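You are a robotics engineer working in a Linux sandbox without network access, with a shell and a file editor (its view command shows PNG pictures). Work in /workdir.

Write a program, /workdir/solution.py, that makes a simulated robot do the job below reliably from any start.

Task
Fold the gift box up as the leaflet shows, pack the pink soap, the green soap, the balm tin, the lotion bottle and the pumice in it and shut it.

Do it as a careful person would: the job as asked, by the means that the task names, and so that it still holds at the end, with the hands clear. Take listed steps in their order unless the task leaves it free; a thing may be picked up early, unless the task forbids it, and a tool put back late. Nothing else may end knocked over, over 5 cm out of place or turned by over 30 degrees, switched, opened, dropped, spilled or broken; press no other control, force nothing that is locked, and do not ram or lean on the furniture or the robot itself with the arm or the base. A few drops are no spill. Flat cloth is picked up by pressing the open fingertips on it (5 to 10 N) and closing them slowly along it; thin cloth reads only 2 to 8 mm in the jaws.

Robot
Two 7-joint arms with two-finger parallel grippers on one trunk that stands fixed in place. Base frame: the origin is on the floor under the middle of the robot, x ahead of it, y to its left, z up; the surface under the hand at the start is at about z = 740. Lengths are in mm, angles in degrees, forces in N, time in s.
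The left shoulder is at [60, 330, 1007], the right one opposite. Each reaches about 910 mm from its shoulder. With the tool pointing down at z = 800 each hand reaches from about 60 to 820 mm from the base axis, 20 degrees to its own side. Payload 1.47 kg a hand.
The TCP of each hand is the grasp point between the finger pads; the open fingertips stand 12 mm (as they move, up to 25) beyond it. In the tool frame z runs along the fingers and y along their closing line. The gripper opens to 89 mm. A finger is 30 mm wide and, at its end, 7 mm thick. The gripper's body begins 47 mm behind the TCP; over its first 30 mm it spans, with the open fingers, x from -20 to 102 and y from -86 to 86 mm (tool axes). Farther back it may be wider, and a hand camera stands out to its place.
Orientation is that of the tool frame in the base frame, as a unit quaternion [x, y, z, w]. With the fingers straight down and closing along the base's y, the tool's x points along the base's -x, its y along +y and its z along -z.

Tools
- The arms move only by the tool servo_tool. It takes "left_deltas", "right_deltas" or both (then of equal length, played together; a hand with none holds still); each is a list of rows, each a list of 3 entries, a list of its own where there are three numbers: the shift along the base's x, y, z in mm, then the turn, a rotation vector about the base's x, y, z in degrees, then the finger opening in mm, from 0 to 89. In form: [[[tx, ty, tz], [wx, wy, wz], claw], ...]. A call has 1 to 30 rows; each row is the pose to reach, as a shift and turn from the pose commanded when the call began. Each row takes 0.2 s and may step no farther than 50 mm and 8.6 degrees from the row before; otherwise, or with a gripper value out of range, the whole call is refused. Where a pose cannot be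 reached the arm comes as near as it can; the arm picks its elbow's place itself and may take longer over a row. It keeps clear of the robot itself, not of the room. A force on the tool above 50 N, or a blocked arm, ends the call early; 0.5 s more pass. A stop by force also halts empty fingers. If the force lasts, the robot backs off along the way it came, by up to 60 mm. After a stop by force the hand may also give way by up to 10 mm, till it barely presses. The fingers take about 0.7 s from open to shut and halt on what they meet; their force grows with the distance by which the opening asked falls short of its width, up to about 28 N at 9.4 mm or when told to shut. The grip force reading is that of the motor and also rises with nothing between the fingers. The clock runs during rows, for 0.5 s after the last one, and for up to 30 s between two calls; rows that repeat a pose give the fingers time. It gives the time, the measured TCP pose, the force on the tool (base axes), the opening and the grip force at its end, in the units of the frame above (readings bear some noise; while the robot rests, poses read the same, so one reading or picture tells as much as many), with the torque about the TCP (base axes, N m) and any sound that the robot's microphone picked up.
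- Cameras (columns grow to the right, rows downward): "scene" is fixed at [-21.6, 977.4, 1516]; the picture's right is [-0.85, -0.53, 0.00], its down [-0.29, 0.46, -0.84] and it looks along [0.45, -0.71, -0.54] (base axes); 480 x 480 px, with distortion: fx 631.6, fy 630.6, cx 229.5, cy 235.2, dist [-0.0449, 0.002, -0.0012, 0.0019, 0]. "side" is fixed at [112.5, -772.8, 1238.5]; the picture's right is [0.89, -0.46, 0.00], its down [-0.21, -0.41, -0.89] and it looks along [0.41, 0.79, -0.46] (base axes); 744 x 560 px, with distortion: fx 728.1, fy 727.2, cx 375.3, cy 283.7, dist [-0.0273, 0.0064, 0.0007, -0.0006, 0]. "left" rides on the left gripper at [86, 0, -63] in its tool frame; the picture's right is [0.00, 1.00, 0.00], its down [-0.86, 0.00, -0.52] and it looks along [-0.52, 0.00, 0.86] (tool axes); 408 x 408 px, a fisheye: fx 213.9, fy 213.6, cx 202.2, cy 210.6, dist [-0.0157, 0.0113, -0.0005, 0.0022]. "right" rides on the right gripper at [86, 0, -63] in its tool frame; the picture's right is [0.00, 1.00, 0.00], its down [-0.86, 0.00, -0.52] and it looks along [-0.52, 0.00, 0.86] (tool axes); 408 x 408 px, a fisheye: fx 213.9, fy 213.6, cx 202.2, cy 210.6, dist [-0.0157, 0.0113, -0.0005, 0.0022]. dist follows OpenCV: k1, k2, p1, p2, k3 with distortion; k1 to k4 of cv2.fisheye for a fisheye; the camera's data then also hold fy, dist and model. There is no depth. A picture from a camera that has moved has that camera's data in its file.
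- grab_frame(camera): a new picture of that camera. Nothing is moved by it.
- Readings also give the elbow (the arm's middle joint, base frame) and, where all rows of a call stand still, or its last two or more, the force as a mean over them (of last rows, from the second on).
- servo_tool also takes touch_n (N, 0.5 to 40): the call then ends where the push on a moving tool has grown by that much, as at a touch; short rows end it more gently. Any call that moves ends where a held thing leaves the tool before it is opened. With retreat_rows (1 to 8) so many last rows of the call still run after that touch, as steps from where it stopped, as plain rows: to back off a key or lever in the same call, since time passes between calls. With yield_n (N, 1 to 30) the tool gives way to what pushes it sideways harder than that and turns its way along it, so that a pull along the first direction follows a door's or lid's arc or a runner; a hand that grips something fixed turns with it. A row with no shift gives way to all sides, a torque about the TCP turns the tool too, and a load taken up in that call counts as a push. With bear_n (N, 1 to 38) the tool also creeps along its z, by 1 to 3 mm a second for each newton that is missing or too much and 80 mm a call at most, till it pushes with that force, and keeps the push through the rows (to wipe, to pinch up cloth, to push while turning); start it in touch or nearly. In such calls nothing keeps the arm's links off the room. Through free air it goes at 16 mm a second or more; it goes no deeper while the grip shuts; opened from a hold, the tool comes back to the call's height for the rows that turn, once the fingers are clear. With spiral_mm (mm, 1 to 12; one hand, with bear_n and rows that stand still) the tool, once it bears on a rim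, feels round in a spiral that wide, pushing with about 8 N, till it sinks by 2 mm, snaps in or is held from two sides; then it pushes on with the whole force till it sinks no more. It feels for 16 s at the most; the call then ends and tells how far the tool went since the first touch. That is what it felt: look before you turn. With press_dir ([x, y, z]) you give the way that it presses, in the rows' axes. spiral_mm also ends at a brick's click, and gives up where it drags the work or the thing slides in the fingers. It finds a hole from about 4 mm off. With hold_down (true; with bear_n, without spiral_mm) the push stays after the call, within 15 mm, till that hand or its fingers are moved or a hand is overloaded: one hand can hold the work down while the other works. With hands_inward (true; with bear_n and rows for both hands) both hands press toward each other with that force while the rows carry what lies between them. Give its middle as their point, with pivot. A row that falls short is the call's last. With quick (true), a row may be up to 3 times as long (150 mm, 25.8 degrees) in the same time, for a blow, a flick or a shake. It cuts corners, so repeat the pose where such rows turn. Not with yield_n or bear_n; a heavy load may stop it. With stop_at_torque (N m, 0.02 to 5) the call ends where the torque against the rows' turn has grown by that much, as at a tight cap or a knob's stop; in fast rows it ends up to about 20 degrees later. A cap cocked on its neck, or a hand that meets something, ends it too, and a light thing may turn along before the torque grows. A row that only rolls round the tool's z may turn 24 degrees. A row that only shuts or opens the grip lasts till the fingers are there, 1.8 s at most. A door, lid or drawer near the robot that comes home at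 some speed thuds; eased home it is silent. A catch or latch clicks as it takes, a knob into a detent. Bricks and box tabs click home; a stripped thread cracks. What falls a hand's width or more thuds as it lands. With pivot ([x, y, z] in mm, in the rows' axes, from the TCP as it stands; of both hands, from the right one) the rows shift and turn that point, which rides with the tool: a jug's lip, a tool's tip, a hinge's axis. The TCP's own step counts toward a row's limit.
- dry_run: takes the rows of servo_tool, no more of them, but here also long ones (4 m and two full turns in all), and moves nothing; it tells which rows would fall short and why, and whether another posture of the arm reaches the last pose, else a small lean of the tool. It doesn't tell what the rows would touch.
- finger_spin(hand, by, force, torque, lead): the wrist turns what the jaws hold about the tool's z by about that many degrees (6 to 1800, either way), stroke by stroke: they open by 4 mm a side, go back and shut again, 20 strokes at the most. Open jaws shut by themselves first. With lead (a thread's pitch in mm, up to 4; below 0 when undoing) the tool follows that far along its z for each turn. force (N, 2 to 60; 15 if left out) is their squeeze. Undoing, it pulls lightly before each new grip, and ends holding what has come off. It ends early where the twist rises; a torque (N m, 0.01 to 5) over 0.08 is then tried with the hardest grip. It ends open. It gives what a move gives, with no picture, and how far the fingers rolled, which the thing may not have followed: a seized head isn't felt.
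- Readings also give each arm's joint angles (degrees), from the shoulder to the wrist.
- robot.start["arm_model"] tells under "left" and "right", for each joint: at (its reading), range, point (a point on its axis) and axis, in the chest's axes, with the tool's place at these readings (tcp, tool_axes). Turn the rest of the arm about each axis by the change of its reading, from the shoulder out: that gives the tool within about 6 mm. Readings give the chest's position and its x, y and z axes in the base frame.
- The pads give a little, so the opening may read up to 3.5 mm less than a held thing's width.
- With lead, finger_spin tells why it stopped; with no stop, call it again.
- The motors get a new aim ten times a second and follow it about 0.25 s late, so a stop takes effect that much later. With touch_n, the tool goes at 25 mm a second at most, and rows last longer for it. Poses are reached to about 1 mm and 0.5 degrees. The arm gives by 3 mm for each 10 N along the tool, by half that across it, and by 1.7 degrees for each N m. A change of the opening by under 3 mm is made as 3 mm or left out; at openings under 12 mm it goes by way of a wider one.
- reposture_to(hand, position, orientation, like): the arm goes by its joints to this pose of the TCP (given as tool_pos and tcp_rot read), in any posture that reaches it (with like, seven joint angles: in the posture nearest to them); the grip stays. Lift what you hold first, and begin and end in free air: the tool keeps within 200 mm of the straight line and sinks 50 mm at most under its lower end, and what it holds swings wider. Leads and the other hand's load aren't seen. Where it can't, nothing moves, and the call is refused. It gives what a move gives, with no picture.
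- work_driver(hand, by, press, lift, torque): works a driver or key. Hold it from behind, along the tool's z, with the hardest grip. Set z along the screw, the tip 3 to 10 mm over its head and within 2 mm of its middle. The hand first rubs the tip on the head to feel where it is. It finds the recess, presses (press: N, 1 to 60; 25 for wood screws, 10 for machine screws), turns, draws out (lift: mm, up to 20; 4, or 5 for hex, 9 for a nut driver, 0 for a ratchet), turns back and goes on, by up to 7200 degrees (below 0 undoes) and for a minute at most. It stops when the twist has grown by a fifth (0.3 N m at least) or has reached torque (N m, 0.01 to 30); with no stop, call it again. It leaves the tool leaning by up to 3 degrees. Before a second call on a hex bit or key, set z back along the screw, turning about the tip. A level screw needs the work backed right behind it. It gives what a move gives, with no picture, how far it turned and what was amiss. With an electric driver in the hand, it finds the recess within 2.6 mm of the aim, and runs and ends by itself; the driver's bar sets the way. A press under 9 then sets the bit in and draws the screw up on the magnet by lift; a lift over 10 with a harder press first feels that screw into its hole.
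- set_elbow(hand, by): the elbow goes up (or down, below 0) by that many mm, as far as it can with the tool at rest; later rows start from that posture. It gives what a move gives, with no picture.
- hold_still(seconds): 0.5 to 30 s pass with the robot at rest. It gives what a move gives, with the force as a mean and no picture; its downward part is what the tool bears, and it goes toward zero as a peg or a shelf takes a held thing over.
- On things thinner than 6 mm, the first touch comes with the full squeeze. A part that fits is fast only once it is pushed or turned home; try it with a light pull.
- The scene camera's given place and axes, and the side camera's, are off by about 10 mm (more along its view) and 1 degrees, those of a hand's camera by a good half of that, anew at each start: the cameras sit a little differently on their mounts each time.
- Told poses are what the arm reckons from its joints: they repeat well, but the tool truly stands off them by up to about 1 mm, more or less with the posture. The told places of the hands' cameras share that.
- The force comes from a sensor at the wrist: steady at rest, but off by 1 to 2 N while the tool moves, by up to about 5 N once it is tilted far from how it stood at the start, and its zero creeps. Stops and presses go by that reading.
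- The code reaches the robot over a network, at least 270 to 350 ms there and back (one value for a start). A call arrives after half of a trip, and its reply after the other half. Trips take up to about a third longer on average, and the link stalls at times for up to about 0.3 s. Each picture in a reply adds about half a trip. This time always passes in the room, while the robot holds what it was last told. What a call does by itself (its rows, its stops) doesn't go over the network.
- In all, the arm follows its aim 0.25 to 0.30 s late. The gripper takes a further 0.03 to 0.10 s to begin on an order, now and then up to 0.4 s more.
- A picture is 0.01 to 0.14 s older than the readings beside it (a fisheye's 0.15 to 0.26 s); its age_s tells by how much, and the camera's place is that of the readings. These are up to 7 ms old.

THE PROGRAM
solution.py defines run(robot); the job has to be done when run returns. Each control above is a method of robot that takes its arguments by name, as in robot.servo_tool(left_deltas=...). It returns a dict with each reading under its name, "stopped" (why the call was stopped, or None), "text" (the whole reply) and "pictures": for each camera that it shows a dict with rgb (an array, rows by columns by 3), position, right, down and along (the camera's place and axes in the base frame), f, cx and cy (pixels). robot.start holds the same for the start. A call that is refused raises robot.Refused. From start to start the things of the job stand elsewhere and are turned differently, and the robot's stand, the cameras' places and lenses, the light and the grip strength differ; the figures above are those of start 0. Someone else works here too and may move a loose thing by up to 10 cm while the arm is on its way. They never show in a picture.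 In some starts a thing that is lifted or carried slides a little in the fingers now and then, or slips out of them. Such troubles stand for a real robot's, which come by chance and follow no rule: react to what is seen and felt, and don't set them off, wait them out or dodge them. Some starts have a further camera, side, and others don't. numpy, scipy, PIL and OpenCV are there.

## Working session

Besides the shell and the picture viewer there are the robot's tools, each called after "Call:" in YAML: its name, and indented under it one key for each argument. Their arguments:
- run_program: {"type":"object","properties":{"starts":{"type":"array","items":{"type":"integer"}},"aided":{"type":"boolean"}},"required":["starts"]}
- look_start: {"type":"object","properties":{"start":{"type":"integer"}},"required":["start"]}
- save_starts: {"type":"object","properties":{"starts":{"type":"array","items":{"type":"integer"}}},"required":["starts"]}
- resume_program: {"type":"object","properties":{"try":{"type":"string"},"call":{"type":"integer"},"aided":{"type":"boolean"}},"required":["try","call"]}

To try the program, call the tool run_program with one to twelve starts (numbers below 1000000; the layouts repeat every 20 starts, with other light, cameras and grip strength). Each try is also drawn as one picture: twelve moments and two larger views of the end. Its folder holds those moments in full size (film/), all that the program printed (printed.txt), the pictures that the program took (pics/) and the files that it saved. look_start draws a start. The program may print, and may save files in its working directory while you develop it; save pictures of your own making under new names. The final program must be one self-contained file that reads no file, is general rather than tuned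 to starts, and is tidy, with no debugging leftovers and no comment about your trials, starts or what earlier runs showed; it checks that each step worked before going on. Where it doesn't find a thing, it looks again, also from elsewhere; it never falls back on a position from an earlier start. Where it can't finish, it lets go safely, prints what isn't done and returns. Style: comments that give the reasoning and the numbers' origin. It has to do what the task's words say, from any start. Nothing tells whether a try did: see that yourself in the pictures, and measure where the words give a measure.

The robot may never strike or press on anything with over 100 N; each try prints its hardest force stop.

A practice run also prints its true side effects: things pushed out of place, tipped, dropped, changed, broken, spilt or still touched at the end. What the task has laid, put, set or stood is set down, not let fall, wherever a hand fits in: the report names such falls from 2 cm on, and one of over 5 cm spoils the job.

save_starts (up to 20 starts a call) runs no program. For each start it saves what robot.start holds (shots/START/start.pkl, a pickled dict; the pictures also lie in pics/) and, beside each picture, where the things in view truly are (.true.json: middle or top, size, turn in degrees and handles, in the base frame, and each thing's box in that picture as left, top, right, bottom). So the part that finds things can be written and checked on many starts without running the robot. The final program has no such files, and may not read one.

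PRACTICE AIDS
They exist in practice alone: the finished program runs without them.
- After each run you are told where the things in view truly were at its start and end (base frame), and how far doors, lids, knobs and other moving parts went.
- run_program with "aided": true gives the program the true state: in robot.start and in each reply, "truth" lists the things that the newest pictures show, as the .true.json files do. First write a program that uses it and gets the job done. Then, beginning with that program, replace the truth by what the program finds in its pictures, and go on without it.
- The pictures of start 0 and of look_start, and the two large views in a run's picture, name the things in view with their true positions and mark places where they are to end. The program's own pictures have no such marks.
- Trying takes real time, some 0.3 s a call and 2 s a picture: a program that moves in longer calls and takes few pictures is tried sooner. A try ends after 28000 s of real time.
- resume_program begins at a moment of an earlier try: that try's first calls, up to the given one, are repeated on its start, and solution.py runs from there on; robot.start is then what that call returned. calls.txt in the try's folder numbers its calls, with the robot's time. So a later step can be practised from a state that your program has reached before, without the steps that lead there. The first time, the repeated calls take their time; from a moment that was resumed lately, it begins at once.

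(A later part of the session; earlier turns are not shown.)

Call:
run_program:
  starts: [1,2,4,5,9,12,13,16]
  aided: true

```text
start 1: the program ran to its end; ended at 56 s after 34 calls; force stops 0; side effects: none; picture: runs/043_start1/film.png
truly, at the start (base frame, mm): gift box middle [415.0, 181.0, 741.0], turned -68.0 degrees; pink soap middle [388.0, -167.0, 759.0], turned -56.0 degrees; gift box inside top [416.0, 182.0, 743.0], turned -68.0 degrees; green soap middle [521.0, -222.0, 759.0], turned -56.0 degrees; balm tin middle [451.0, -270.0, 758.0], turned -56.0 degrees; lotion bottle middle [457.0, -127.0, 759.0], turned -56.0 degrees; pumice middle [526.0, -86.0, 759.0], turned -56.0 degrees; gift box back wall middle [506.0, 217.0, 741.0], turned to -0.0 degrees (shut 90.0, open 0.0); gift box right side middle [459.0, 69.0, 741.0], turned to 0.0 degrees (shut 90.0, open 0.0); gift box front wall middle [323.0, 145.0, 741.0], turned to -0.0 degrees (shut 90.0, open 0.0); gift box right back ear middle [550.0, 105.0, 741.0], turned to 0.0 degrees (shut 90.0, open 0.0); gift box wall top middle [298.0, 135.0, 741.0], turned to -0.0 degrees (shut 90.0, open 0.0); gift box fittings board middle [502.0, -175.0, 744.0], turned -56.0 degrees; gift box left side middle [371.0, 293.0, 741.0], turned to 0.0 degrees (shut 90.0, open 0.0); gift box right front ear middle [366.0, 32.0, 741.0], turned to -0.0 degrees (shut 90.0, open 0.0); gift box inner wall middle [273.0, 125.0, 741.0], turned to 0.0 degrees (shut 90.0, open 0.0)
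truly, at the end (base frame, mm): gift box middle [415.0, 181.0, 741.0], turned -68.0 degrees; pink soap middle [388.0, -167.0, 759.0], turned -56.0 degrees; gift box inside top [416.0, 182.0, 743.0], turned -68.0 degrees; green soap middle [521.0, -222.0, 759.0], turned -56.0 degrees; balm tin middle [451.0, -270.0, 758.0], turned -56.0 degrees; lotion bottle middle [457.0, -127.0, 759.0], turned -56.0 degrees; pumice middle [526.0, -86.0, 759.0], turned -56.0 degrees; gift box fittings board middle [502.0, -175.0, 744.0], turned -56.0 degrees; gift box right side middle [459.0, 69.0, 741.0], turned to 0.0 degrees (shut 90.0, open 0.0); gift box right back ear middle [550.0, 105.0, 741.0], turned to 0.0 degrees (shut 90.0, open 0.0); gift box right front ear middle [366.0, 32.0, 741.0], turned to -0.0 degrees (shut 90.0, open 0.0); gift box right lid wing middle [636.0, 150.0, 741.0], turned to 0.0 degrees (shut 90.0, open 0.0); gift box back wall middle [506.0, 217.0, 741.0], turned to -0.0 degrees (shut 90.0, open 0.0); gift box front wall middle [323.0, 145.0, 741.0], turned to -0.0 degrees (shut 90.0, open 0.0); gift box wall top middle [298.0, 135.0, 741.0], turned to -0.0 degrees (shut 90.0, open 0.0); gift box inner wall middle [273.0, 125.0, 741.0], turned to 0.0 degrees (shut 90.0, open 0.0)
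truly, parts that move: gift box back wall turns from 90 (shut) to 0 (open) degrees: -0 at the start, -0 to -0 on the way, -0 at the end; gift box right side turns from 90 (shut) to 0 (open) degrees: 0 at the start, 0 to 0 on the way, 0 at the end; gift box front wall turns from 90 (shut) to 0 (open) degrees: -0 at the start, -0 to -0 on the way, -0 at the end; gift box right back ear turns from 90 (shut) to 0 (open) degrees: 0 at the start, 0 to 0 on the way, 0 at the end; gift box wall top turns from 90 (shut) to 0 (open) degrees: -0 at the start, -0 to -0 on the way, -0 at the end; gift box left side turns from 90 (shut) to 0 (open) degrees: 0 at the start, 0 to 0 on the way, 0 at the end; gift box right front ear turns from 90 (shut) to 0 (open) degrees: -0 at the start, -0 to -0 on the way, -0 at the end; gift box inner wall turns from 90 (shut) to 0 (open) degrees: 0 at the start, 0 to 0 on the way, 0 at the end
right 6.5 [ 399.6 -330.  1020.3] [0.3, -27.2, -0.2, 134.0, -0.1, 73.1, 90.0] [-27.1, -331.0, 1292.2]
left 9.5 [ 380.4  203.8 1020.1] [37.4, -27.0, -13.1, 133.1, -6.4, 73.3, -152.4] [-2.0, 392.0, 1290.9]
left 15.5 [ 510.4  233.4 1019.7] [12.9, -3.2, -0.8, 111.8, -0.2, 71.5, 12.1] [94.9, 323.0, 1301.9]
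left 20.6 [ 430.9  313.6 1000.6] [0.6, -20.4, 1.8, 131.7, 0.6, 68.4, 92.1] [7.0, 329.0, 1300.0]
left 26.4 [ 399.8  560.2 1000.5] [-12.5, -13.5, -19.8, 124.8, -4.9, 67.8, 60.1] [36.0, 342.7, 1303.2]
right 31.2 [431.4  73.2 999.4] [20.8, 16.3, 30.8, 93.5, -8.4, 72.7, 143.1] [167.9, -259.9, 1275.9]
right 36.3 [ 560.4   83.1 1019.2] [22.6, 44.3, 35.7, 50.0, -24.0, 91.7, 49.4] [265.1, -210.9, 1187.2]
right 44.3 [ 360.6  103.5 1019.8] [-8.5, 33.6, 83.2, 94.5, -33.4, 82.4, -91.7] [232.8, -302.8, 1247.9]
right 48.3 [ 438.9 -122.   929.7] [-65.0, 31.4, 102.2, 126.8, -34.2, 64.8, -65.0] [167.2, -438.1, 1263.0]
right 51.9 [526.1 -86.3 849.7] [-30.1, 39.6, 67.2, 110.7, -43.1, 59.8, -67.4] [259.0, -390.0, 1220.1]
right 54.9 [526.5 -85.3 800.1] [-26.8, 44.3, 62.1, 111.7, -48.9, 55.4, -64.2] [279.0, -389.0, 1200.0]

start 2: the program ran to its end; ended at 66 s after 35 calls; force stops 0; side effects: none; picture: runs/043_start2/film.png
truly, at the start (base frame, mm): gift box middle [433.0, 160.0, 741.0], turned -115.0 degrees; pink soap middle [545.0, -208.0, 759.0], turned 173.0 degrees; gift box inside top [435.0, 159.0, 743.0], turned -115.0 degrees; green soap middle [416.0, -273.0, 759.0], turned 173.0 degrees; balm tin middle [426.0, -188.0, 758.0], turned 173.0 degrees; lotion bottle middle [530.0, -287.0, 759.0], turned 173.0 degrees; pumice middle [515.0, -365.0, 759.0], turned 173.0 degrees; gift box fittings board middle [464.0, -289.0, 744.0], turned 173.0 degrees; gift box back wall middle [522.0, 118.0, 741.0], turned to -0.0 degrees (shut 90.0, open 0.0); gift box right back ear middle [471.0, 9.0, 741.0], turned to 0.0 degrees (shut 90.0, open 0.0); gift box lid middle [606.0, 79.0, 741.0], turned to 0.0 degrees (shut 90.0, open 0.0); gift box right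 lid wing middle [562.0, -22.0, 741.0], turned to 0.0 degrees (shut 90.0, open 0.0); gift box right side middle [382.0, 51.0, 741.0], turned to 0.0 degrees (shut 90.0, open 0.0); gift box left back ear middle [573.0, 228.0, 741.0], turned to 0.0 degrees (shut 90.0, open 0.0); gift box left lid wing middle [656.0, 177.0, 741.0], turned to 0.0 degrees (shut 90.0, open 0.0); gift box left side middle [484.0, 269.0, 741.0], turned to 0.0 degrees (shut 90.0, open 0.0)
truly, at the end (base frame, mm): gift box middle [433.0, 160.0, 741.0], turned -115.0 degrees; pink soap middle [545.0, -208.0, 759.0], turned 173.0 degrees; gift box inside top [435.0, 159.0, 743.0], turned -115.0 degrees; green soap middle [416.0, -273.0, 759.0], turned 173.0 degrees; balm tin middle [426.0, -188.0, 758.0], turned 173.0 degrees; lotion bottle middle [530.0, -287.0, 759.0], turned 173.0 degrees; pumice middle [515.0, -365.0, 759.0], turned 173.0 degrees; gift box fittings board middle [464.0, -289.0, 744.0], turned 173.0 degrees; gift box right lid wing middle [562.0, -22.0, 741.0], turned to 0.0 degrees (shut 90.0, open 0.0); gift box left front ear middle [394.0, 311.0, 741.0], turned to -0.0 degrees (shut 90.0, open 0.0); gift box right back ear middle [471.0, 9.0, 741.0], turned to 0.0 degrees (shut 90.0, open 0.0); gift box left side middle [484.0, 269.0, 741.0], turned to 0.0 degrees (shut 90.0, open 0.0); gift box inner wall middle [295.0, 225.0, 741.0], turned to -0.0 degrees (shut 90.0, open 0.0); gift box wall top middle [319.0, 213.0, 741.0], turned to -0.0 degrees (shut 90.0, open 0.0); gift box right side middle [382.0, 51.0, 741.0], turned to 0.0 degrees (shut 90.0, open 0.0); gift box lid flap middle [687.0, 41.0, 741.0], turned to 0.0 degrees (shut 90.0, open 0.0)
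truly, parts that move: gift box back wall turns from 90 (shut) to 0 (open) degrees: -0 at the start, -0 to -0 on the way, -0 at the end; gift box right back ear turns from 90 (shut) to 0 (open) degrees: 0 at the start, 0 to 0 on the way, 0 at the end; gift box lid turns from 90 (shut) to 0 (open) degrees: 0 at the start, 0 to 0 on the way, 0 at the end; gift box right lid wing turns from 90 (shut) to 0 (open) degrees: 0 at the start, 0 to 0 on the way, 0 at the end; gift box right side turns from 90 (shut) to 0 (open) degrees: 0 at the start, 0 to 0 on the way, 0 at the end; gift box left back ear turns from 90 (shut) to 0 (open) degrees: 0 at the start, 0 to 0 on the way, 0 at the end; gift box left lid wing turns from 90 (shut) to 0 (open) degrees: 0 at the start, 0 to 0 on the way, 0 at the end; gift box left side turns from 90 (shut) to 0 (open) degrees: 0 at the start, 0 to 0 on the way, 0 at the end
right 7.1 [ 400.  -330.1 1019.9] [-0.7, -27.2, 0.6, 134.0, 0.3, 73.0, 89.9] [-27.0, -327.8, 1292.0]
left 10.5 [ 397.4  135.  1019.8] [5.1, -18.7, 21.9, 125.8, 7.2, 71.6, -156.5] [11.1, 314.9, 1299.9]
left 16.7 [ 527.5  164.8 1019.9] [19.5, 3.3, -0.1, 104.3, 0.1, 72.3, 19.3] [126.0, 307.1, 1295.9]
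left 21.8 [447.4 244.1 999.6] [11.8, -15.1, 0.6, 127.2, 0.2, 67.9, 102.2] [35.2, 335.0, 1304.0]
left 27.6 [ 399.6  560.  1000. ] [-3.6, -14.2, -27.9, 124.6, -7.1, 68.3, 61.8] [32.1, 352.8, 1302.0]
right 32.9 [ 447.8    4.6 1000.2] [14.3, 8.1, 28.4, 102.8, -4.1, 70.4, 133.9] [137.9, -284.2, 1291.0]
right 38.7 [ 560.1   14.3 1020.1] [11.8, 31.0, 33.8, 70.9, -16.8, 83.1, 43.8] [238.1, -263.1, 1235.9]
right 46.8 [ 360.    34.7 1020.2] [-15.6, -3.4, 64.6, 109.8, 3.4, 71.3, -122.1] [77.0, -286.0, 1301.0]
right 50.8 [ 456.2 -211.6  930.1] [-35.3, -13.0, 49.8, 132.1, 11.6, 56.8, -112.8] [56.1, -278.2, 1300.1]
right 62.1 [ 515.1 -364.9  850.3] [-108.6, -36.6, 98.4, 126.2, 44.7, 57.1, 150.2] [166.9, -175.0, 1238.1]
right 65.2 [ 515.4 -364.8  800.3] [-115.0, -40.0, 107.6, 127.3, 51.3, 51.8, 146.5] [190.0, -170.0, 1221.0]

start 4: the program ran to its end; ended at 52 s after 34 calls; force stops 0; side effects: none; picture: runs/043_start4/film.png
truly, at the start (base frame, mm): gift box middle [478.0, 228.0, 741.0], turned -66.0 degrees; pink soap middle [414.0, -244.0, 759.0], turned -46.0 degrees; gift box inside top [480.0, 229.0, 743.0], turned -66.0 degrees; green soap middle [555.0, -274.0, 759.0], turned -46.0 degrees; balm tin middle [495.0, -333.0, 758.0], turned -46.0 degrees; lotion bottle middle [475.0, -192.0, 759.0], turned -46.0 degrees; pumice middle [536.0, -139.0, 759.0], turned -46.0 degrees; gift box right front ear middle [437.0, 77.0, 741.0], turned to -0.0 degrees (shut 90.0, open 0.0); gift box front wall middle [389.0, 188.0, 741.0], turned to -0.0 degrees (shut 90.0, open 0.0); gift box right side middle [528.0, 118.0, 741.0], turned to 0.0 degrees (shut 90.0, open 0.0); gift box wall top middle [364.0, 177.0, 741.0], turned to -0.0 degrees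 (shut 90.0, open 0.0); gift box inner wall middle [339.0, 165.0, 741.0], turned to -0.0 degrees (shut 90.0, open 0.0); gift box fittings board middle [528.0, -231.0, 744.0], turned -46.0 degrees; gift box right back ear middle [617.0, 159.0, 741.0], turned to 0.0 degrees (shut 90.0, open 0.0); gift box back wall middle [568.0, 269.0, 741.0], turned to -0.0 degrees (shut 90.0, open 0.0); gift box left front ear middle [338.0, 297.0, 741.0], turned to -0.0 degrees (shut 90.0, open 0.0)
truly, at the end (base frame, mm): gift box middle [478.0, 228.0, 741.0], turned -66.0 degrees; pink soap middle [414.0, -244.0, 759.0], turned -46.0 degrees; gift box inside top [480.0, 229.0, 743.0], turned -66.0 degrees; green soap middle [555.0, -274.0, 759.0], turned -46.0 degrees; balm tin middle [495.0, -333.0, 758.0], turned -46.0 degrees; lotion bottle middle [475.0, -192.0, 759.0], turned -46.0 degrees; pumice middle [536.0, -139.0, 759.0], turned -46.0 degrees; gift box fittings board middle [528.0, -231.0, 744.0], turned -46.0 degrees; gift box right front ear middle [437.0, 77.0, 741.0], turned to -0.0 degrees (shut 90.0, open 0.0); gift box right side middle [528.0, 118.0, 741.0], turned to 0.0 degrees (shut 90.0, open 0.0); gift box right back ear middle [617.0, 159.0, 741.0], turned to 0.0 degrees (shut 90.0, open 0.0); gift box left back ear middle [518.0, 378.0, 741.0], turned to 0.0 degrees (shut 90.0, open 0.0); gift box left side middle [429.0, 338.0, 741.0], turned to 0.0 degrees (shut 90.0, open 0.0); gift box front wall middle [389.0, 188.0, 741.0], turned to -0.0 degrees (shut 90.0, open 0.0); gift box wall top middle [364.0, 177.0, 741.0], turned to -0.0 degrees (shut 90.0, open 0.0); gift box left lid wing middle [610.0, 409.0, 741.0], turned to 0.0 degrees (shut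 90.0, open 0.0)
truly, parts that move: gift box right front ear turns from 90 (shut) to 0 (open) degrees: -0 at the start, -0 to -0 on the way, -0 at the end; gift box front wall turns from 90 (shut) to 0 (open) degrees: -0 at the start, -0 to -0 on the way, -0 at the end; gift box right side turns from 90 (shut) to 0 (open) degrees: 0 at the start, 0 to 0 on the way, 0 at the end; gift box wall top turns from 90 (shut) to 0 (open) degrees: -0 at the start, -0 to -0 on the way, -0 at the end; gift box inner wall turns from 90 (shut) to 0 (open) degrees: -0 at the start, -0 to -0 on the way, -0 at the end; gift box right back ear turns from 90 (shut) to 0 (open) degrees: 0 at the start, 0 to 0 on the way, 0 at the end; gift box back wall turns from 90 (shut) to 0 (open) degrees: -0 at the start, -0 to -0 on the way, -0 at the end; gift box left front ear turns from 90 (shut) to 0 (open) degrees: -0 at the start, -0 to -0 on the way, -0 at the end
right 6.5 [ 400.1 -329.9 1019.8] [-0.6, -27.0, 0.6, 133.9, 0.0, 73.1, 90.0] [-25.9, -329.1, 1291.9]
left 9.3 [ 442.3  252.6 1020.4] [34.8, -18.3, -20.5, 125.5, -6.7, 71.8, -162.7] [33.0, 371.1, 1301.0]
left 15.1 [ 572.4  282.3 1019.8] [8.2, 7.2, -3.1, 99.5, 0.4, 73.4, 5.0] [147.8, 319.9, 1290.9]
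left 19.9 [ 493.3  362.7 1000.8] [2.9, -7.9, -6.9, 119.9, -0.9, 68.0, 86.6] [72.0, 336.1, 1303.8]
left 23.4 [400.2 560.  999.8] [-9.4, -13.4, -22.6, 124.4, -5.5, 68.2, 60.8] [35.8, 346.1, 1303.0]
right 28.1 [ 492.7  122.1 1000.1] [29.3, 33.8, 26.3, 67.9, -14.6, 81.2, 143.7] [225.1, -210.9, 1224.1]
right 33.5 [ 559.3  117.9 1019.5] [35.3, 55.7, 26.9, 26.0, -22.1, 100.4, 47.0] [265.1, -155.0, 1132.8]
right 41.1 [ 360.   152.1 1020.3] [10.2, 32.6, 66.4, 83.8, -30.2, 82.9, -93.1] [224.2, -252.0, 1242.9]
right 45.3 [ 464.6 -184.6  930.1] [-81.5, 20.8, 106.4, 128.3, -23.6, 59.8, -81.9] [123.1, -411.9, 1286.2]
right 48.3 [ 535.9 -139.5  850.9] [-34.2, 31.7, 62.3, 114.7, -35.0, 54.8, -88.1] [230.8, -390.0, 1243.1]
right 51.0 [ 535.7 -139.1  800.5] [-29.6, 36.4, 55.9, 115.9, -40.6, 49.5, -84.7] [253.1, -390.1, 1225.1]

start 5: the program ran to its end; ended at 58 s after 34 calls; force stops 0; side effects: none; picture: runs/043_start5/film.png
truly, at the start (base frame, mm): gift box middle [371.0, 322.0, 741.0], turned -73.0 degrees; pink soap middle [462.0, -200.0, 759.0], turned 24.0 degrees; gift box inside top [372.0, 322.0, 743.0], turned -73.0 degrees; green soap middle [540.0, -79.0, 759.0], turned 24.0 degrees; balm tin middle [574.0, -156.0, 758.0], turned 24.0 degrees; lotion bottle middle [435.0, -125.0, 759.0], turned 24.0 degrees; pumice middle [407.0, -50.0, 759.0], turned 24.0 degrees; gift box right back ear middle [500.0, 236.0, 741.0], turned to 0.0 degrees (shut 90.0, open 0.0); gift box back wall middle [464.0, 351.0, 741.0], turned to -0.0 degrees (shut 90.0, open 0.0); gift box right side middle [407.0, 206.0, 741.0], turned to 0.0 degrees (shut 90.0, open 0.0); gift box right lid wing middle [589.0, 275.0, 741.0], turned to 0.0 degrees (shut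 90.0, open 0.0); gift box lid middle [553.0, 379.0, 741.0], turned to 0.0 degrees (shut 90.0, open 0.0); gift box front wall middle [277.0, 292.0, 741.0], turned to -0.0 degrees (shut 90.0, open 0.0); gift box right front ear middle [311.0, 177.0, 741.0], turned to -0.0 degrees (shut 90.0, open 0.0); gift box left back ear middle [428.0, 466.0, 741.0], turned to 0.0 degrees (shut 90.0, open 0.0); gift box left side middle [335.0, 437.0, 741.0], turned to 0.0 degrees (shut 90.0, open 0.0)
truly, at the end (base frame, mm): gift box middle [371.0, 322.0, 741.0], turned -73.0 degrees; pink soap middle [462.0, -200.0, 759.0], turned 24.0 degrees; gift box inside top [372.0, 322.0, 743.0], turned -73.0 degrees; green soap middle [540.0, -79.0, 759.0], turned 24.0 degrees; balm tin middle [574.0, -156.0, 758.0], turned 24.0 degrees; lotion bottle middle [435.0, -125.0, 759.0], turned 24.0 degrees; pumice middle [407.0, -50.0, 759.0], turned 24.0 degrees; gift box fittings board middle [490.0, -90.0, 744.0], turned 24.0 degrees; gift box right front ear middle [311.0, 177.0, 741.0], turned to -0.0 degrees (shut 90.0, open 0.0); gift box right side middle [407.0, 206.0, 741.0], turned to 0.0 degrees (shut 90.0, open 0.0); gift box left back ear middle [428.0, 466.0, 741.0], turned to 0.0 degrees (shut 90.0, open 0.0); gift box left side middle [335.0, 437.0, 741.0], turned to 0.0 degrees (shut 90.0, open 0.0); gift box left lid wing middle [523.0, 485.0, 741.0], turned to 0.0 degrees (shut 90.0, open 0.0); gift box right back ear middle [500.0, 236.0, 741.0], turned to 0.0 degrees (shut 90.0, open 0.0); gift box back wall middle [464.0, 351.0, 741.0], turned to -0.0 degrees (shut 90.0, open 0.0); gift box left front ear middle [239.0, 407.0, 741.0], turned to -0.0 degrees (shut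 90.0, open 0.0)
truly, parts that move: gift box right back ear turns from 90 (shut) to 0 (open) degrees: 0 at the start, 0 to 0 on the way, 0 at the end; gift box back wall turns from 90 (shut) to 0 (open) degrees: -0 at the start, -0 to -0 on the way, -0 at the end; gift box right side turns from 90 (shut) to 0 (open) degrees: 0 at the start, 0 to 0 on the way, 0 at the end; gift box right lid wing turns from 90 (shut) to 0 (open) degrees: 0 at the start, 0 to 0 on the way, 0 at the end; gift box lid turns from 90 (shut) to 0 (open) degrees: 0 at the start, 0 to 0 on the way, 0 at the end; gift box front wall turns from 90 (shut) to 0 (open) degrees: -0 at the start, -0 to -0 on the way, -0 at the end; gift box right front ear turns from 90 (shut) to 0 (open) degrees: -0 at the start, -0 to -0 on the way, -0 at the end; gift box left back ear turns from 90 (shut) to 0 (open) degrees: 0 at the start, 0 to 0 on the way, 0 at the end
right 6.7 [ 400.3 -330.6 1019.6] [-2.7, -27.0, 2.1, 133.9, 1.2, 73.2, 88.6] [-25.9, -324.0, 1291.9]
left 10.2 [ 338.4  340.  1019.7] [56.4, -56.9, -38.7, 140.3, -31.6, 89.6, -147.1] [-36.0, 534.0, 1201.0]
left 15.9 [ 467.8  369.2 1020.1] [-5.4, -13.2, 0.0, 122.1, -0.1, 70.9, -5.5] [44.1, 329.0, 1304.1]
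left 20.9 [388.6 449.9 999.6] [-22.7, -24.7, 2.1, 135.4, 1.3, 69.1, 68.3] [-8.0, 299.1, 1295.0]
left 25.8 [400.3 560.4 999.6] [-27.4, -12.5, -6.3, 124.6, -1.1, 67.7, 56.8] [46.0, 328.9, 1304.0]
right 31.2 [ 387.5  209.8 1000.5] [38.5, 37.1, 33.2, 64.7, -19.4, 83.4, 158.7] [208.1, -176.0, 1213.9]
right 36.7 [ 558.1  120.3 1019.6] [35.5, 57.8, 32.8, 22.7, -28.2, 102.2, 48.2] [263.9, -149.1, 1126.1]
right 44.6 [ 359.9  240.5 1020.7] [37.1, 47.9, 54.6, 52.0, -37.0, 94.3, -92.6] [224.1, -152.0, 1181.1]
right 49.1 [453.5 -69.3 930.8] [-32.4, 6.8, 67.5, 119.9, -7.0, 57.8, -81.1] [132.1, -318.1, 1296.1]
right 54.2 [406.4 -49.4 850.3] [-14.0, 8.8, 53.5, 131.5, -10.1, 43.7, 22.7] [143.0, -307.0, 1291.9]
right 57.3 [406.3 -49.4 801. ] [-10.7, 17.7, 49.3, 133.0, -22.4, 37.2, 31.5] [186.9, -312.9, 1276.0]

start 9: the program ran to its end; ended at 58 s after 34 calls; force stops 0; side effects: none; picture: runs/043_start9/film.png
truly, at the start (base frame, mm): gift box middle [348.0, 236.0, 741.0], turned -42.0 degrees; pink soap middle [302.0, -280.0, 759.0], turned -38.0 degrees; gift box inside top [349.0, 237.0, 743.0], turned -42.0 degrees; green soap middle [446.0, -290.0, 759.0], turned -38.0 degrees; balm tin middle [394.0, -357.0, 758.0], turned -38.0 degrees; lotion bottle middle [355.0, -220.0, 759.0], turned -38.0 degrees; pumice middle [408.0, -160.0, 759.0], turned -38.0 degrees; gift box fittings board middle [412.0, -252.0, 744.0], turned -38.0 degrees; gift box right front ear middle [370.0, 81.0, 741.0], turned to -0.0 degrees (shut 90.0, open 0.0); gift box right side middle [437.0, 155.0, 741.0], turned to 0.0 degrees (shut 90.0, open 0.0); gift box wall top middle [264.0, 143.0, 741.0], turned to -0.0 degrees (shut 90.0, open 0.0); gift box front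 wall middle [282.0, 163.0, 741.0], turned to -0.0 degrees (shut 90.0, open 0.0); gift box inner wall middle [245.0, 123.0, 741.0], turned to -0.0 degrees (shut 90.0, open 0.0); gift box right back ear middle [503.0, 227.0, 741.0], turned to 0.0 degrees (shut 90.0, open 0.0); gift box back wall middle [414.0, 309.0, 741.0], turned to -0.0 degrees (shut 90.0, open 0.0); gift box left front ear middle [192.0, 243.0, 741.0], turned to -0.0 degrees (shut 90.0, open 0.0)
truly, at the end (base frame, mm): gift box middle [348.0, 236.0, 741.0], turned -42.0 degrees; pink soap middle [302.0, -280.0, 759.0], turned -38.0 degrees; gift box inside top [349.0, 237.0, 743.0], turned -42.0 degrees; green soap middle [446.0, -290.0, 759.0], turned -38.0 degrees; balm tin middle [394.0, -357.0, 758.0], turned -38.0 degrees; lotion bottle middle [355.0, -220.0, 759.0], turned -38.0 degrees; pumice middle [408.0, -160.0, 759.0], turned -38.0 degrees; gift box fittings board middle [412.0, -252.0, 744.0], turned -38.0 degrees; gift box right front ear middle [370.0, 81.0, 741.0], turned to -0.0 degrees (shut 90.0, open 0.0); gift box left lid wing middle [398.0, 454.0, 741.0], turned to 0.0 degrees (shut 90.0, open 0.0); gift box lid flap middle [537.0, 443.0, 741.0], turned to 0.0 degrees (shut 90.0, open 0.0); gift box left back ear middle [325.0, 389.0, 741.0], turned to 0.0 degrees (shut 90.0, open 0.0); gift box right side middle [437.0, 155.0, 741.0], turned to 0.0 degrees (shut 90.0, open 0.0); gift box lid middle [477.0, 377.0, 741.0], turned to 0.0 degrees (shut 90.0, open 0.0); gift box inner wall middle [245.0, 123.0, 741.0], turned to -0.0 degrees (shut 90.0, open 0.0); gift box wall top middle [264.0, 143.0, 741.0], turned to -0.0 degrees (shut 90.0, open 0.0)
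truly, parts that move: gift box right front ear turns from 90 (shut) to 0 (open) degrees: -0 at the start, -0 to -0 on the way, -0 at the end; gift box right side turns from 90 (shut) to 0 (open) degrees: 0 at the start, 0 to 0 on the way, 0 at the end; gift box wall top turns from 90 (shut) to 0 (open) degrees: -0 at the start, -0 to -0 on the way, -0 at the end; gift box front wall turns from 90 (shut) to 0 (open) degrees: -0 at the start, -0 to -0 on the way, -0 at the end; gift box inner wall turns from 90 (shut) to 0 (open) degrees: -0 at the start, -0 to -0 on the way, -0 at the end; gift box right back ear turns from 90 (shut) to 0 (open) degrees: 0 at the start, 0 to 0 on the way, 0 at the end; gift box back wall turns from 90 (shut) to 0 (open) degrees: -0 at the start, -0 to -0 on the way, -0 at the end; gift box left front ear turns from 90 (shut) to 0 (open) degrees: -0 at the start, -0 to -0 on the way, -0 at the end
right 7.0 [ 400.3 -330.2 1020. ] [0.3, -26.9, -0.2, 133.8, -0.1, 73.2, 90.1] [-25.8, -330.9, 1292.1]
left 11.1 [ 297.9  280.4 1020.1] [26.8, -49.3, -10.4, 146.7, -8.0, 82.1, -159.1] [-104.2, 423.0, 1237.2]
left 17.0 [ 428.2  310.4 1020. ] [1.2, -21.3, 1.7, 129.3, 0.4, 71.9, 2.4] [2.9, 329.9, 1299.0]
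left 21.9 [ 348.3  390.6 1000.2] [-19.2, -36.8, 5.8, 143.7, 3.8, 72.8, 74.5] [-64.9, 280.8, 1272.9]
left 27.0 [ 399.9  560.  1000.8] [-26.3, -12.7, -7.3, 124.7, -1.4, 67.8, 57.3] [44.8, 330.1, 1304.0]
right 32.1 [ 348.   150.9 1000.2] [26.9, 20.5, 39.0, 90.0, -13.2, 74.3, 157.9] [170.9, -237.0, 1267.1]
right 38.2 [ 559.3  119.5 1019.3] [41.3, 54.7, 2.6, 25.9, -2.1, 99.2, 42.7] [261.1, -150.0, 1133.1]
right 46.1 [ 359.8  180.5 1019.5] [34.7, 26.6, 33.9, 77.3, -14.7, 80.2, -101.8] [183.2, -209.1, 1249.1]
right 50.8 [ 350.8 -209.2  929.7] [9.4, -29.2, 12.3, 150.0, 7.2, 58.8, -103.8] [-39.1, -335.1, 1287.9]
right 53.9 [ 407.9 -159.3  849.9] [12.2, -5.0, 14.1, 143.7, 1.6, 41.1, -117.1] [81.8, -312.0, 1302.8]
right 56.9 [ 407.3 -159.8  799.9] [12.0, 2.5, 14.1, 145.9, -1.4, 31.7, -114.8] [120.1, -304.0, 1296.9]

start 12: the program ran to its end; ended at 52 s after 34 calls; force stops 0; side effects: none; picture: runs/043_start12/film.png
truly, at the start (base frame, mm): gift box middle [462.0, 222.0, 741.0], turned 17.0 degrees; pink soap middle [602.0, -85.0, 759.0], turned -147.0 degrees; gift box inside top [461.0, 224.0, 743.0], turned 17.0 degrees; green soap middle [544.0, -218.0, 759.0], turned -147.0 degrees; balm tin middle [498.0, -146.0, 758.0], turned -147.0 degrees; lotion bottle middle [641.0, -155.0, 759.0], turned -147.0 degrees; pumice middle [680.0, -225.0, 759.0], turned -147.0 degrees; gift box front wall middle [490.0, 128.0, 741.0], turned to -0.0 degrees (shut 90.0, open 0.0); gift box left side middle [346.0, 187.0, 741.0], turned to 0.0 degrees (shut 90.0, open 0.0); gift box left front ear middle [375.0, 92.0, 741.0], turned to -0.0 degrees (shut 90.0, open 0.0); gift box wall top middle [498.0, 102.0, 741.0], turned to -0.0 degrees (shut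 90.0, open 0.0); gift box inner wall middle [506.0, 76.0, 741.0], turned to -0.0 degrees (shut 90.0, open 0.0); gift box back wall middle [433.0, 316.0, 741.0], turned to -0.0 degrees (shut 90.0, open 0.0); gift box left back ear middle [318.0, 281.0, 741.0], turned to 0.0 degrees (shut 90.0, open 0.0); gift box right side middle [577.0, 257.0, 741.0], turned to 0.0 degrees (shut 90.0, open 0.0); gift box right front ear middle [606.0, 162.0, 741.0], turned to -0.0 degrees (shut 90.0, open 0.0)
truly, at the end (base frame, mm): gift box middle [462.0, 222.0, 741.0], turned 17.0 degrees; pink soap middle [602.0, -85.0, 759.0], turned -147.0 degrees; gift box inside top [461.0, 224.0, 743.0], turned 17.0 degrees; green soap middle [544.0, -218.0, 759.0], turned -147.0 degrees; balm tin middle [498.0, -146.0, 758.0], turned -147.0 degrees; lotion bottle middle [641.0, -155.0, 759.0], turned -147.0 degrees; pumice middle [680.0, -225.0, 759.0], turned -147.0 degrees; gift box fittings board middle [592.0, -199.0, 744.0], turned -147.0 degrees; gift box lid flap middle [381.0, 490.0, 741.0], turned to 0.0 degrees (shut 90.0, open 0.0); gift box lid middle [406.0, 405.0, 741.0], turned to 0.0 degrees (shut 90.0, open 0.0); gift box right lid wing middle [511.0, 440.0, 741.0], turned to 0.0 degrees (shut 90.0, open 0.0); gift box left lid wing middle [300.0, 376.0, 741.0], turned to 0.0 degrees (shut 90.0, open 0.0); gift box inner wall middle [506.0, 76.0, 741.0], turned to -0.0 degrees (shut 90.0, open 0.0); gift box back wall middle [433.0, 316.0, 741.0], turned to -0.0 degrees (shut 90.0, open 0.0); gift box right back ear middle [549.0, 351.0, 741.0], turned to 0.0 degrees (shut 90.0, open 0.0); gift box wall top middle [498.0, 102.0, 741.0], turned to -0.0 degrees (shut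 90.0, open 0.0)
truly, parts that move: gift box front wall turns from 90 (shut) to 0 (open) degrees: -0 at the start, -0 to -0 on the way, -0 at the end; gift box left side turns from 90 (shut) to 0 (open) degrees: 0 at the start, 0 to 0 on the way, 0 at the end; gift box left front ear turns from 90 (shut) to 0 (open) degrees: -0 at the start, -0 to -0 on the way, -0 at the end; gift box wall top turns from 90 (shut) to 0 (open) degrees: -0 at the start, -0 to -0 on the way, -0 at the end; gift box inner wall turns from 90 (shut) to 0 (open) degrees: -0 at the start, -0 to -0 on the way, -0 at the end; gift box back wall turns from 90 (shut) to 0 (open) degrees: -0 at the start, -0 to -0 on the way, -0 at the end; gift box left back ear turns from 90 (shut) to 0 (open) degrees: 0 at the start, 0 to 0 on the way, 0 at the end; gift box right side turns from 90 (shut) to 0 (open) degrees: 0 at the start, 0 to 0 on the way, 0 at the end
right 3.3 [ 400.3 -330.5 1019.4] [-1.3, -26.8, 1.1, 133.8, 0.5, 73.2, 89.6] [-24.9, -326.8, 1292.0]
left 6.5 [ 354.1  279.2 1019.8] [33.1, -38.0, -17.9, 139.7, -11.2, 77.1, -158.8] [-48.9, 421.1, 1269.1]
left 12.2 [ 484.6  309.2 1020.2] [4.2, -10.3, -1.3, 119.2, -0.2, 70.9, 3.1] [58.9, 331.1, 1304.9]
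left 17.3 [ 404.2  389.6 1000.2] [-12.1, -24.6, 2.0, 135.2, 0.8, 69.5, 79.1] [-12.0, 313.1, 1295.1]
left 20.7 [399.8 559.7 999.7] [-20.3, -12.8, -12.6, 124.7, -3.1, 67.9, 58.2] [41.9, 335.9, 1304.1]
right 25.6 [ 404.5  149.  1000.3] [28.4, 26.6, 34.5, 80.7, -15.0, 77.3, 153.4] [194.9, -222.9, 1249.8]
right 31.5 [ 558.8  119.5 1020.5] [40.6, 57.1, 6.6, 21.5, -5.3, 101.4, 43.3] [264.0, -147.0, 1122.1]
right 39.6 [ 360.3  179.3 1020.7] [35.5, 26.3, 32.7, 77.2, -14.1, 80.4, -102.0] [181.8, -208.0, 1250.0]
right 43.9 [ 562.6 -113.8  930.4] [9.0, 17.2, 16.1, 101.8, -5.4, 62.0, -93.0] [191.2, -293.9, 1272.2]
right 48.5 [ 679.7 -224.5  851.2] [10.4, 37.5, -1.1, 83.4, 0.9, 59.4, -24.0] [276.0, -291.0, 1208.0]
right 51.4 [ 679.9 -224.9  801. ] [10.3, 41.5, -0.9, 85.4, 0.9, 53.4, -24.1] [290.0, -289.0, 1192.1]

start 13: the program ran to its end; ended at 53 s after 34 calls; force stops 0; side effects: none; picture: runs/043_start13/film.png
truly, at the start (base frame, mm): gift box middle [401.0, 265.0, 741.0], turned -78.0 degrees; pink soap middle [374.0, -7.0, 759.0], turned -120.0 degrees; gift box inside top [403.0, 265.0, 743.0], turned -78.0 degrees; green soap middle [384.0, -151.0, 759.0], turned -120.0 degrees; balm tin middle [310.0, -109.0, 758.0], turned -120.0 degrees; lotion bottle middle [441.0, -51.0, 759.0], turned -120.0 degrees; pumice middle [508.0, -94.0, 759.0], turned -120.0 degrees; gift box fittings board middle [417.0, -112.0, 744.0], turned -120.0 degrees; gift box right side middle [426.0, 147.0, 741.0], turned to 0.0 degrees (shut 90.0, open 0.0); gift box right back ear middle [522.0, 167.0, 741.0], turned to 0.0 degrees (shut 90.0, open 0.0); gift box right front ear middle [329.0, 126.0, 741.0], turned to -0.0 degrees (shut 90.0, open 0.0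); gift box back wall middle [497.0, 285.0, 741.0], turned to -0.0 degrees (shut 90.0, open 0.0); gift box front wall middle [305.0, 244.0, 741.0], turned to -0.0 degrees (shut 90.0, open 0.0); gift box wall top middle [278.0, 238.0, 741.0], turned to -0.0 degrees (shut 90.0, open 0.0); gift box inner wall middle [252.0, 233.0, 741.0], turned to 0.0 degrees (shut 90.0, open 0.0); gift box left side middle [376.0, 383.0, 741.0], turned to 0.0 degrees (shut 90.0, open 0.0)
truly, at the end (base frame, mm): gift box middle [401.0, 265.0, 741.0], turned -78.0 degrees; pink soap middle [374.0, -7.0, 759.0], turned -120.0 degrees; gift box inside top [403.0, 265.0, 743.0], turned -78.0 degrees; green soap middle [384.0, -151.0, 759.0], turned -120.0 degrees; balm tin middle [310.0, -109.0, 758.0], turned -120.0 degrees; lotion bottle middle [441.0, -51.0, 759.0], turned -120.0 degrees; pumice middle [508.0, -94.0, 759.0], turned -120.0 degrees; gift box fittings board middle [417.0, -112.0, 744.0], turned -120.0 degrees; gift box right side middle [426.0, 147.0, 741.0], turned to 0.0 degrees (shut 90.0, open 0.0); gift box right back ear middle [522.0, 167.0, 741.0], turned to 0.0 degrees (shut 90.0, open 0.0); gift box right front ear middle [329.0, 126.0, 741.0], turned to -0.0 degrees (shut 90.0, open 0.0); gift box left back ear middle [471.0, 403.0, 741.0], turned to 0.0 degrees (shut 90.0, open 0.0); gift box left side middle [376.0, 383.0, 741.0], turned to 0.0 degrees (shut 90.0, open 0.0); gift box right lid wing middle [614.0, 197.0, 741.0], turned to 0.0 degrees (shut 90.0, open 0.0); gift box left lid wing middle [568.0, 413.0, 741.0], turned to 0.0 degrees (shut 90.0, open 0.0); gift box left front ear middle [278.0, 361.0, 741.0], turned to -0.0 degrees (shut 90.0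, open 0.0)
truly, parts that move: gift box right side turns from 90 (shut) to 0 (open) degrees: 0 at the start, 0 to 0 on the way, 0 at the end; gift box right back ear turns from 90 (shut) to 0 (open) degrees: 0 at the start, 0 to 0 on the way, 0 at the end; gift box right front ear turns from 90 (shut) to 0 (open) degrees: -0 at the start, -0 to -0 on the way, -0 at the end; gift box back wall turns from 90 (shut) to 0 (open) degrees: -0 at the start, -0 to -0 on the way, -0 at the end; gift box front wall turns from 90 (shut) to 0 (open) degrees: -0 at the start, -0 to -0 on the way, -0 at the end; gift box wall top turns from 90 (shut) to 0 (open) degrees: -0 at the start, -0 to -0 on the way, -0 at the end; gift box inner wall turns from 90 (shut) to 0 (open) degrees: 0 at the start, 0 to 0 on the way, 0 at the end; gift box left side turns from 90 (shut) to 0 (open) degrees: 0 at the start, 0 to 0 on the way, 0 at the end
right 6.6 [ 400.2 -329.7 1019.8] [-1.3, -27.0, 1.2, 133.9, 0.4, 73.0, 89.7] [-25.9, -327.1, 1292.0]
left 9.6 [ 369.8  278.  1019.6] [54.9, -40.9, -34.3, 136.6, -22.0, 79.8, -148.3] [-6.9, 477.0, 1256.9]
left 15.1 [ 499.8  307.2 1019.9] [7.0, -7.2, -3.8, 116.1, -0.5, 71.1, 3.4] [76.0, 332.0, 1304.0]
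left 19.8 [419.6 387.5 999.8] [-11.9, -21.7, 2.5, 133.0, 1.0, 68.6, 79.7] [2.0, 316.0, 1299.0]
left 23.2 [ 399.1  560.  1000.5] [-20.6, -13.0, -12.4, 124.8, -3.0, 67.8, 58.1] [41.1, 334.9, 1304.2]
right 28.1 [419.6 147.  999.9] [28.6, 27.9, 33.1, 78.7, -14.9, 77.6, 151.7] [201.1, -221.1, 1245.1]
right 34.2 [ 558.5  118.5 1019.6] [45.2, 56.1, -14.7, 23.9, 12.5, 100.7, 39.2] [261.1, -146.9, 1128.1]
right 41.8 [ 359.6  177.1 1020.4] [46.1, 23.5, 17.8, 78.4, -7.5, 79.1, -106.1] [160.9, -202.0, 1256.1]
right 45.5 [373.2 -30.8 930.1] [34.2, -4.6, 9.4, 128.4, 0.8, 56.1, -77.1] [78.8, -307.0, 1302.9]
right 49.4 [507.7 -94.4 850.3] [31.1, 15.2, -3.4, 118.2, 0.8, 46.5, -32.9] [171.2, -267.0, 1275.8]
right 52.2 [507.7 -94.  800. ] [30.7, 20.7, -2.9, 120.0, 1.1, 39.3, -33.1] [193.0, -253.9, 1262.1]

start 16: the program ran to its end; ended at 54 s after 34 calls; force stops 0; side effects: none; picture: runs/043_start16/film.png
truly, at the start (base frame, mm): gift box middle [439.0, 58.0, 741.0], turned -66.0 degrees; pink soap middle [442.0, -409.0, 759.0], turned 27.0 degrees; gift box inside top [441.0, 59.0, 743.0], turned -66.0 degrees; green soap middle [513.0, -284.0, 759.0], turned 27.0 degrees; balm tin middle [551.0, -360.0, 758.0], turned 27.0 degrees; lotion bottle middle [410.0, -335.0, 759.0], turned 27.0 degrees; pumice middle [379.0, -262.0, 759.0], turned 27.0 degrees; gift box front wall middle [349.0, 18.0, 741.0], turned to -0.0 degrees (shut 90.0, open 0.0); gift box right front ear middle [396.0, -93.0, 741.0], turned to -0.0 degrees (shut 90.0, open 0.0); gift box wall top middle [324.0, 7.0, 741.0], turned to -0.0 degrees (shut 90.0, open 0.0); gift box inner wall middle [299.0, -4.0, 741.0], turned to 0.0 degrees (shut 90.0, open 0.0); gift box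 right side middle [488.0, -53.0, 741.0], turned to 0.0 degrees (shut 90.0, open 0.0); gift box left front ear middle [299.0, 128.0, 741.0], turned to -0.0 degrees (shut 90.0, open 0.0); gift box fittings board middle [464.0, -297.0, 744.0], turned 27.0 degrees; gift box back wall middle [529.0, 97.0, 741.0], turned to -0.0 degrees (shut 90.0, open 0.0); gift box right back ear middle [577.0, -13.0, 741.0], turned to 0.0 degrees (shut 90.0, open 0.0)
truly, at the end (base frame, mm): gift box middle [439.0, 58.0, 741.0], turned -66.0 degrees; pink soap middle [442.0, -409.0, 759.0], turned 27.0 degrees; gift box inside top [441.0, 59.0, 743.0], turned -66.0 degrees; green soap middle [513.0, -284.0, 759.0], turned 27.0 degrees; balm tin middle [551.0, -360.0, 758.0], turned 27.0 degrees; lotion bottle middle [410.0, -335.0, 759.0], turned 27.0 degrees; pumice middle [379.0, -262.0, 759.0], turned 27.0 degrees; gift box fittings board middle [464.0, -297.0, 744.0], turned 27.0 degrees; gift box right front ear middle [396.0, -93.0, 741.0], turned to -0.0 degrees (shut 90.0, open 0.0); gift box right side middle [488.0, -53.0, 741.0], turned to 0.0 degrees (shut 90.0, open 0.0); gift box inner wall middle [299.0, -4.0, 741.0], turned to 0.0 degrees (shut 90.0, open 0.0); gift box wall top middle [324.0, 7.0, 741.0], turned to -0.0 degrees (shut 90.0, open 0.0); gift box front wall middle [349.0, 18.0, 741.0], turned to -0.0 degrees (shut 90.0, open 0.0); gift box right back ear middle [577.0, -13.0, 741.0], turned to 0.0 degrees (shut 90.0, open 0.0); gift box back wall middle [529.0, 97.0, 741.0], turned to -0.0 degrees (shut 90.0, open 0.0); gift box left front ear middle [299.0, 128.0, 741.0], turned to -0.0 degrees (shut 90.0, open 0.0)
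truly, parts that move: gift box front wall turns from 90 (shut) to 0 (open) degrees: -0 at the start, -0 to -0 on the way, -0 at the end; gift box right front ear turns from 90 (shut) to 0 (open) degrees: -0 at the start, -0 to -0 on the way, -0 at the end; gift box wall top turns from 90 (shut) to 0 (open) degrees: -0 at the start, -0 to -0 on the way, -0 at the end; gift box inner wall turns from 90 (shut) to 0 (open) degrees: 0 at the start, 0 to 0 on the way, 0 at the end; gift box right side turns from 90 (shut) to 0 (open) degrees: 0 at the start, 0 to 0 on the way, 0 at the end; gift box left front ear turns from 90 (shut) to 0 (open) degrees: -0 at the start, -0 to -0 on the way, -0 at the end; gift box back wall turns from 90 (shut) to 0 (open) degrees: -0 at the start, -0 to -0 on the way, -0 at the end; gift box right back ear turns from 90 (shut) to 0 (open) degrees: 0 at the start, 0 to 0 on the way, 0 at the end
right 3.6 [ 399.9 -330.2 1019.5] [-1.1, -27.1, 0.9, 134.0, 0.4, 73.0, 89.8] [-27.0, -328.0, 1292.1]
left 6.7 [ 403.4   82.4 1019.7] [37.4, -10.4, -1.4, 119.3, -0.4, 71.2, -143.8] [60.0, 332.2, 1305.0]
left 12.7 [ 534.1  112.6 1020.3] [28.0, 8.7, -3.6, 97.6, 0.6, 74.0, 24.2] [146.0, 288.0, 1289.0]
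left 17.5 [453.1 192.1 999.9] [23.7, -11.4, -3.8, 123.7, -1.2, 67.6, 110.2] [54.9, 336.0, 1304.9]
left 23.5 [399.1 559.6 999.8] [2.7, -15.6, -33.3, 125.0, -9.3, 68.1, 63.6] [24.8, 360.9, 1301.0]
right 29.2 [ 453.9  -47.  1001.3] [10.7, 1.8, 25.4, 109.4, -0.9, 68.8, 126.4] [111.1, -297.1, 1298.1]
right 34.0 [ 560.4  -37.5 1021. ] [7.7, 23.0, 29.3, 80.8, -11.0, 79.1, 37.1] [212.1, -283.9, 1259.1]
right 41.8 [ 360.7  -17.3 1020.7] [0.8, -11.6, 41.8, 117.1, 7.9, 71.8, -130.5] [38.9, -295.0, 1302.0]
right 45.9 [ 429.2 -278.   931.1] [-16.7, -17.7, 23.7, 139.7, 8.0, 56.9, -118.4] [25.2, -297.0, 1301.3]
right 50.9 [ 379.1 -262.   850.8] [-28.8, -21.8, 42.2, 154.3, 21.2, 44.5, -31.2] [12.9, -264.0, 1294.0]
right 53.6 [ 379.4 -261.9  801.2] [-32.2, -11.4, 47.0, 157.4, 16.0, 31.4, -26.6] [60.9, -284.9, 1300.9]
```

```bash
ls -la --time-style=full-iso /workdir/runs | tail -9
```

```text
drwxr-xr-x  4 agent agent 4096 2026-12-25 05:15:16.153968810 +0000 042_start0
drwxr-xr-x  4 agent agent 4096 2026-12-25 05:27:14.977968810 +0000 043_start1
drwxr-xr-x  4 agent agent 4096 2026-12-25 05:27:59.161968810 +0000 043_start12
drwxr-xr-x  4 agent agent 4096 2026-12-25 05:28:04.333968810 +0000 043_start13
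drwxr-xr-x  4 agent agent 4096 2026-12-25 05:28:00.505968810 +0000 043_start16
drwxr-xr-x  4 agent agent 4096 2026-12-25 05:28:16.953968810 +0000 043_start2
drwxr-xr-x  4 agent agent 4096 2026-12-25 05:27:17.257968810 +0000 043_start4
drwxr-xr-x  4 agent agent 4096 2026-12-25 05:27:25.845968810 +0000 043_start5
drwxr-xr-x  4 agent agent 4096 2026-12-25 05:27:26.009968810 +0000 043_start9
```

```bash
cd /workdir; ls runs/043_start4/pics | grep png; cat > dev/grid.py <<'E'
import sys
from PIL import Image
out,cols,size=sys.argv[1],int(sys.argv[2]),int(sys.argv[3]); fs=sys.argv[4:]
ims=[Image.open(f).convert('RGB') for f in fs]; ims=[i.resize((size,int(i.height*size/i.width)),Image.LANCZOS) for i in ims]
H=max(i.height for i in ims); o=Image.new('RGB',(cols*size,H*((len(ims)+cols-1)//cols)))
for k,i in enumerate(ims): o.paste(i,(k%cols*size,k//cols*H))
o.save(out)
E
python3 dev/grid.py m.png 4 480 runs/043_start4/pics/*.png
```

```text
000_left.png
000_right.png
000_scene.png
000_side.png
004_right.png
007_left.png
011_left.png
015_left.png
018_left.png
022_right.png
026_right.png
031_right.png
035_right.png
038_right.png
042_right.png
```

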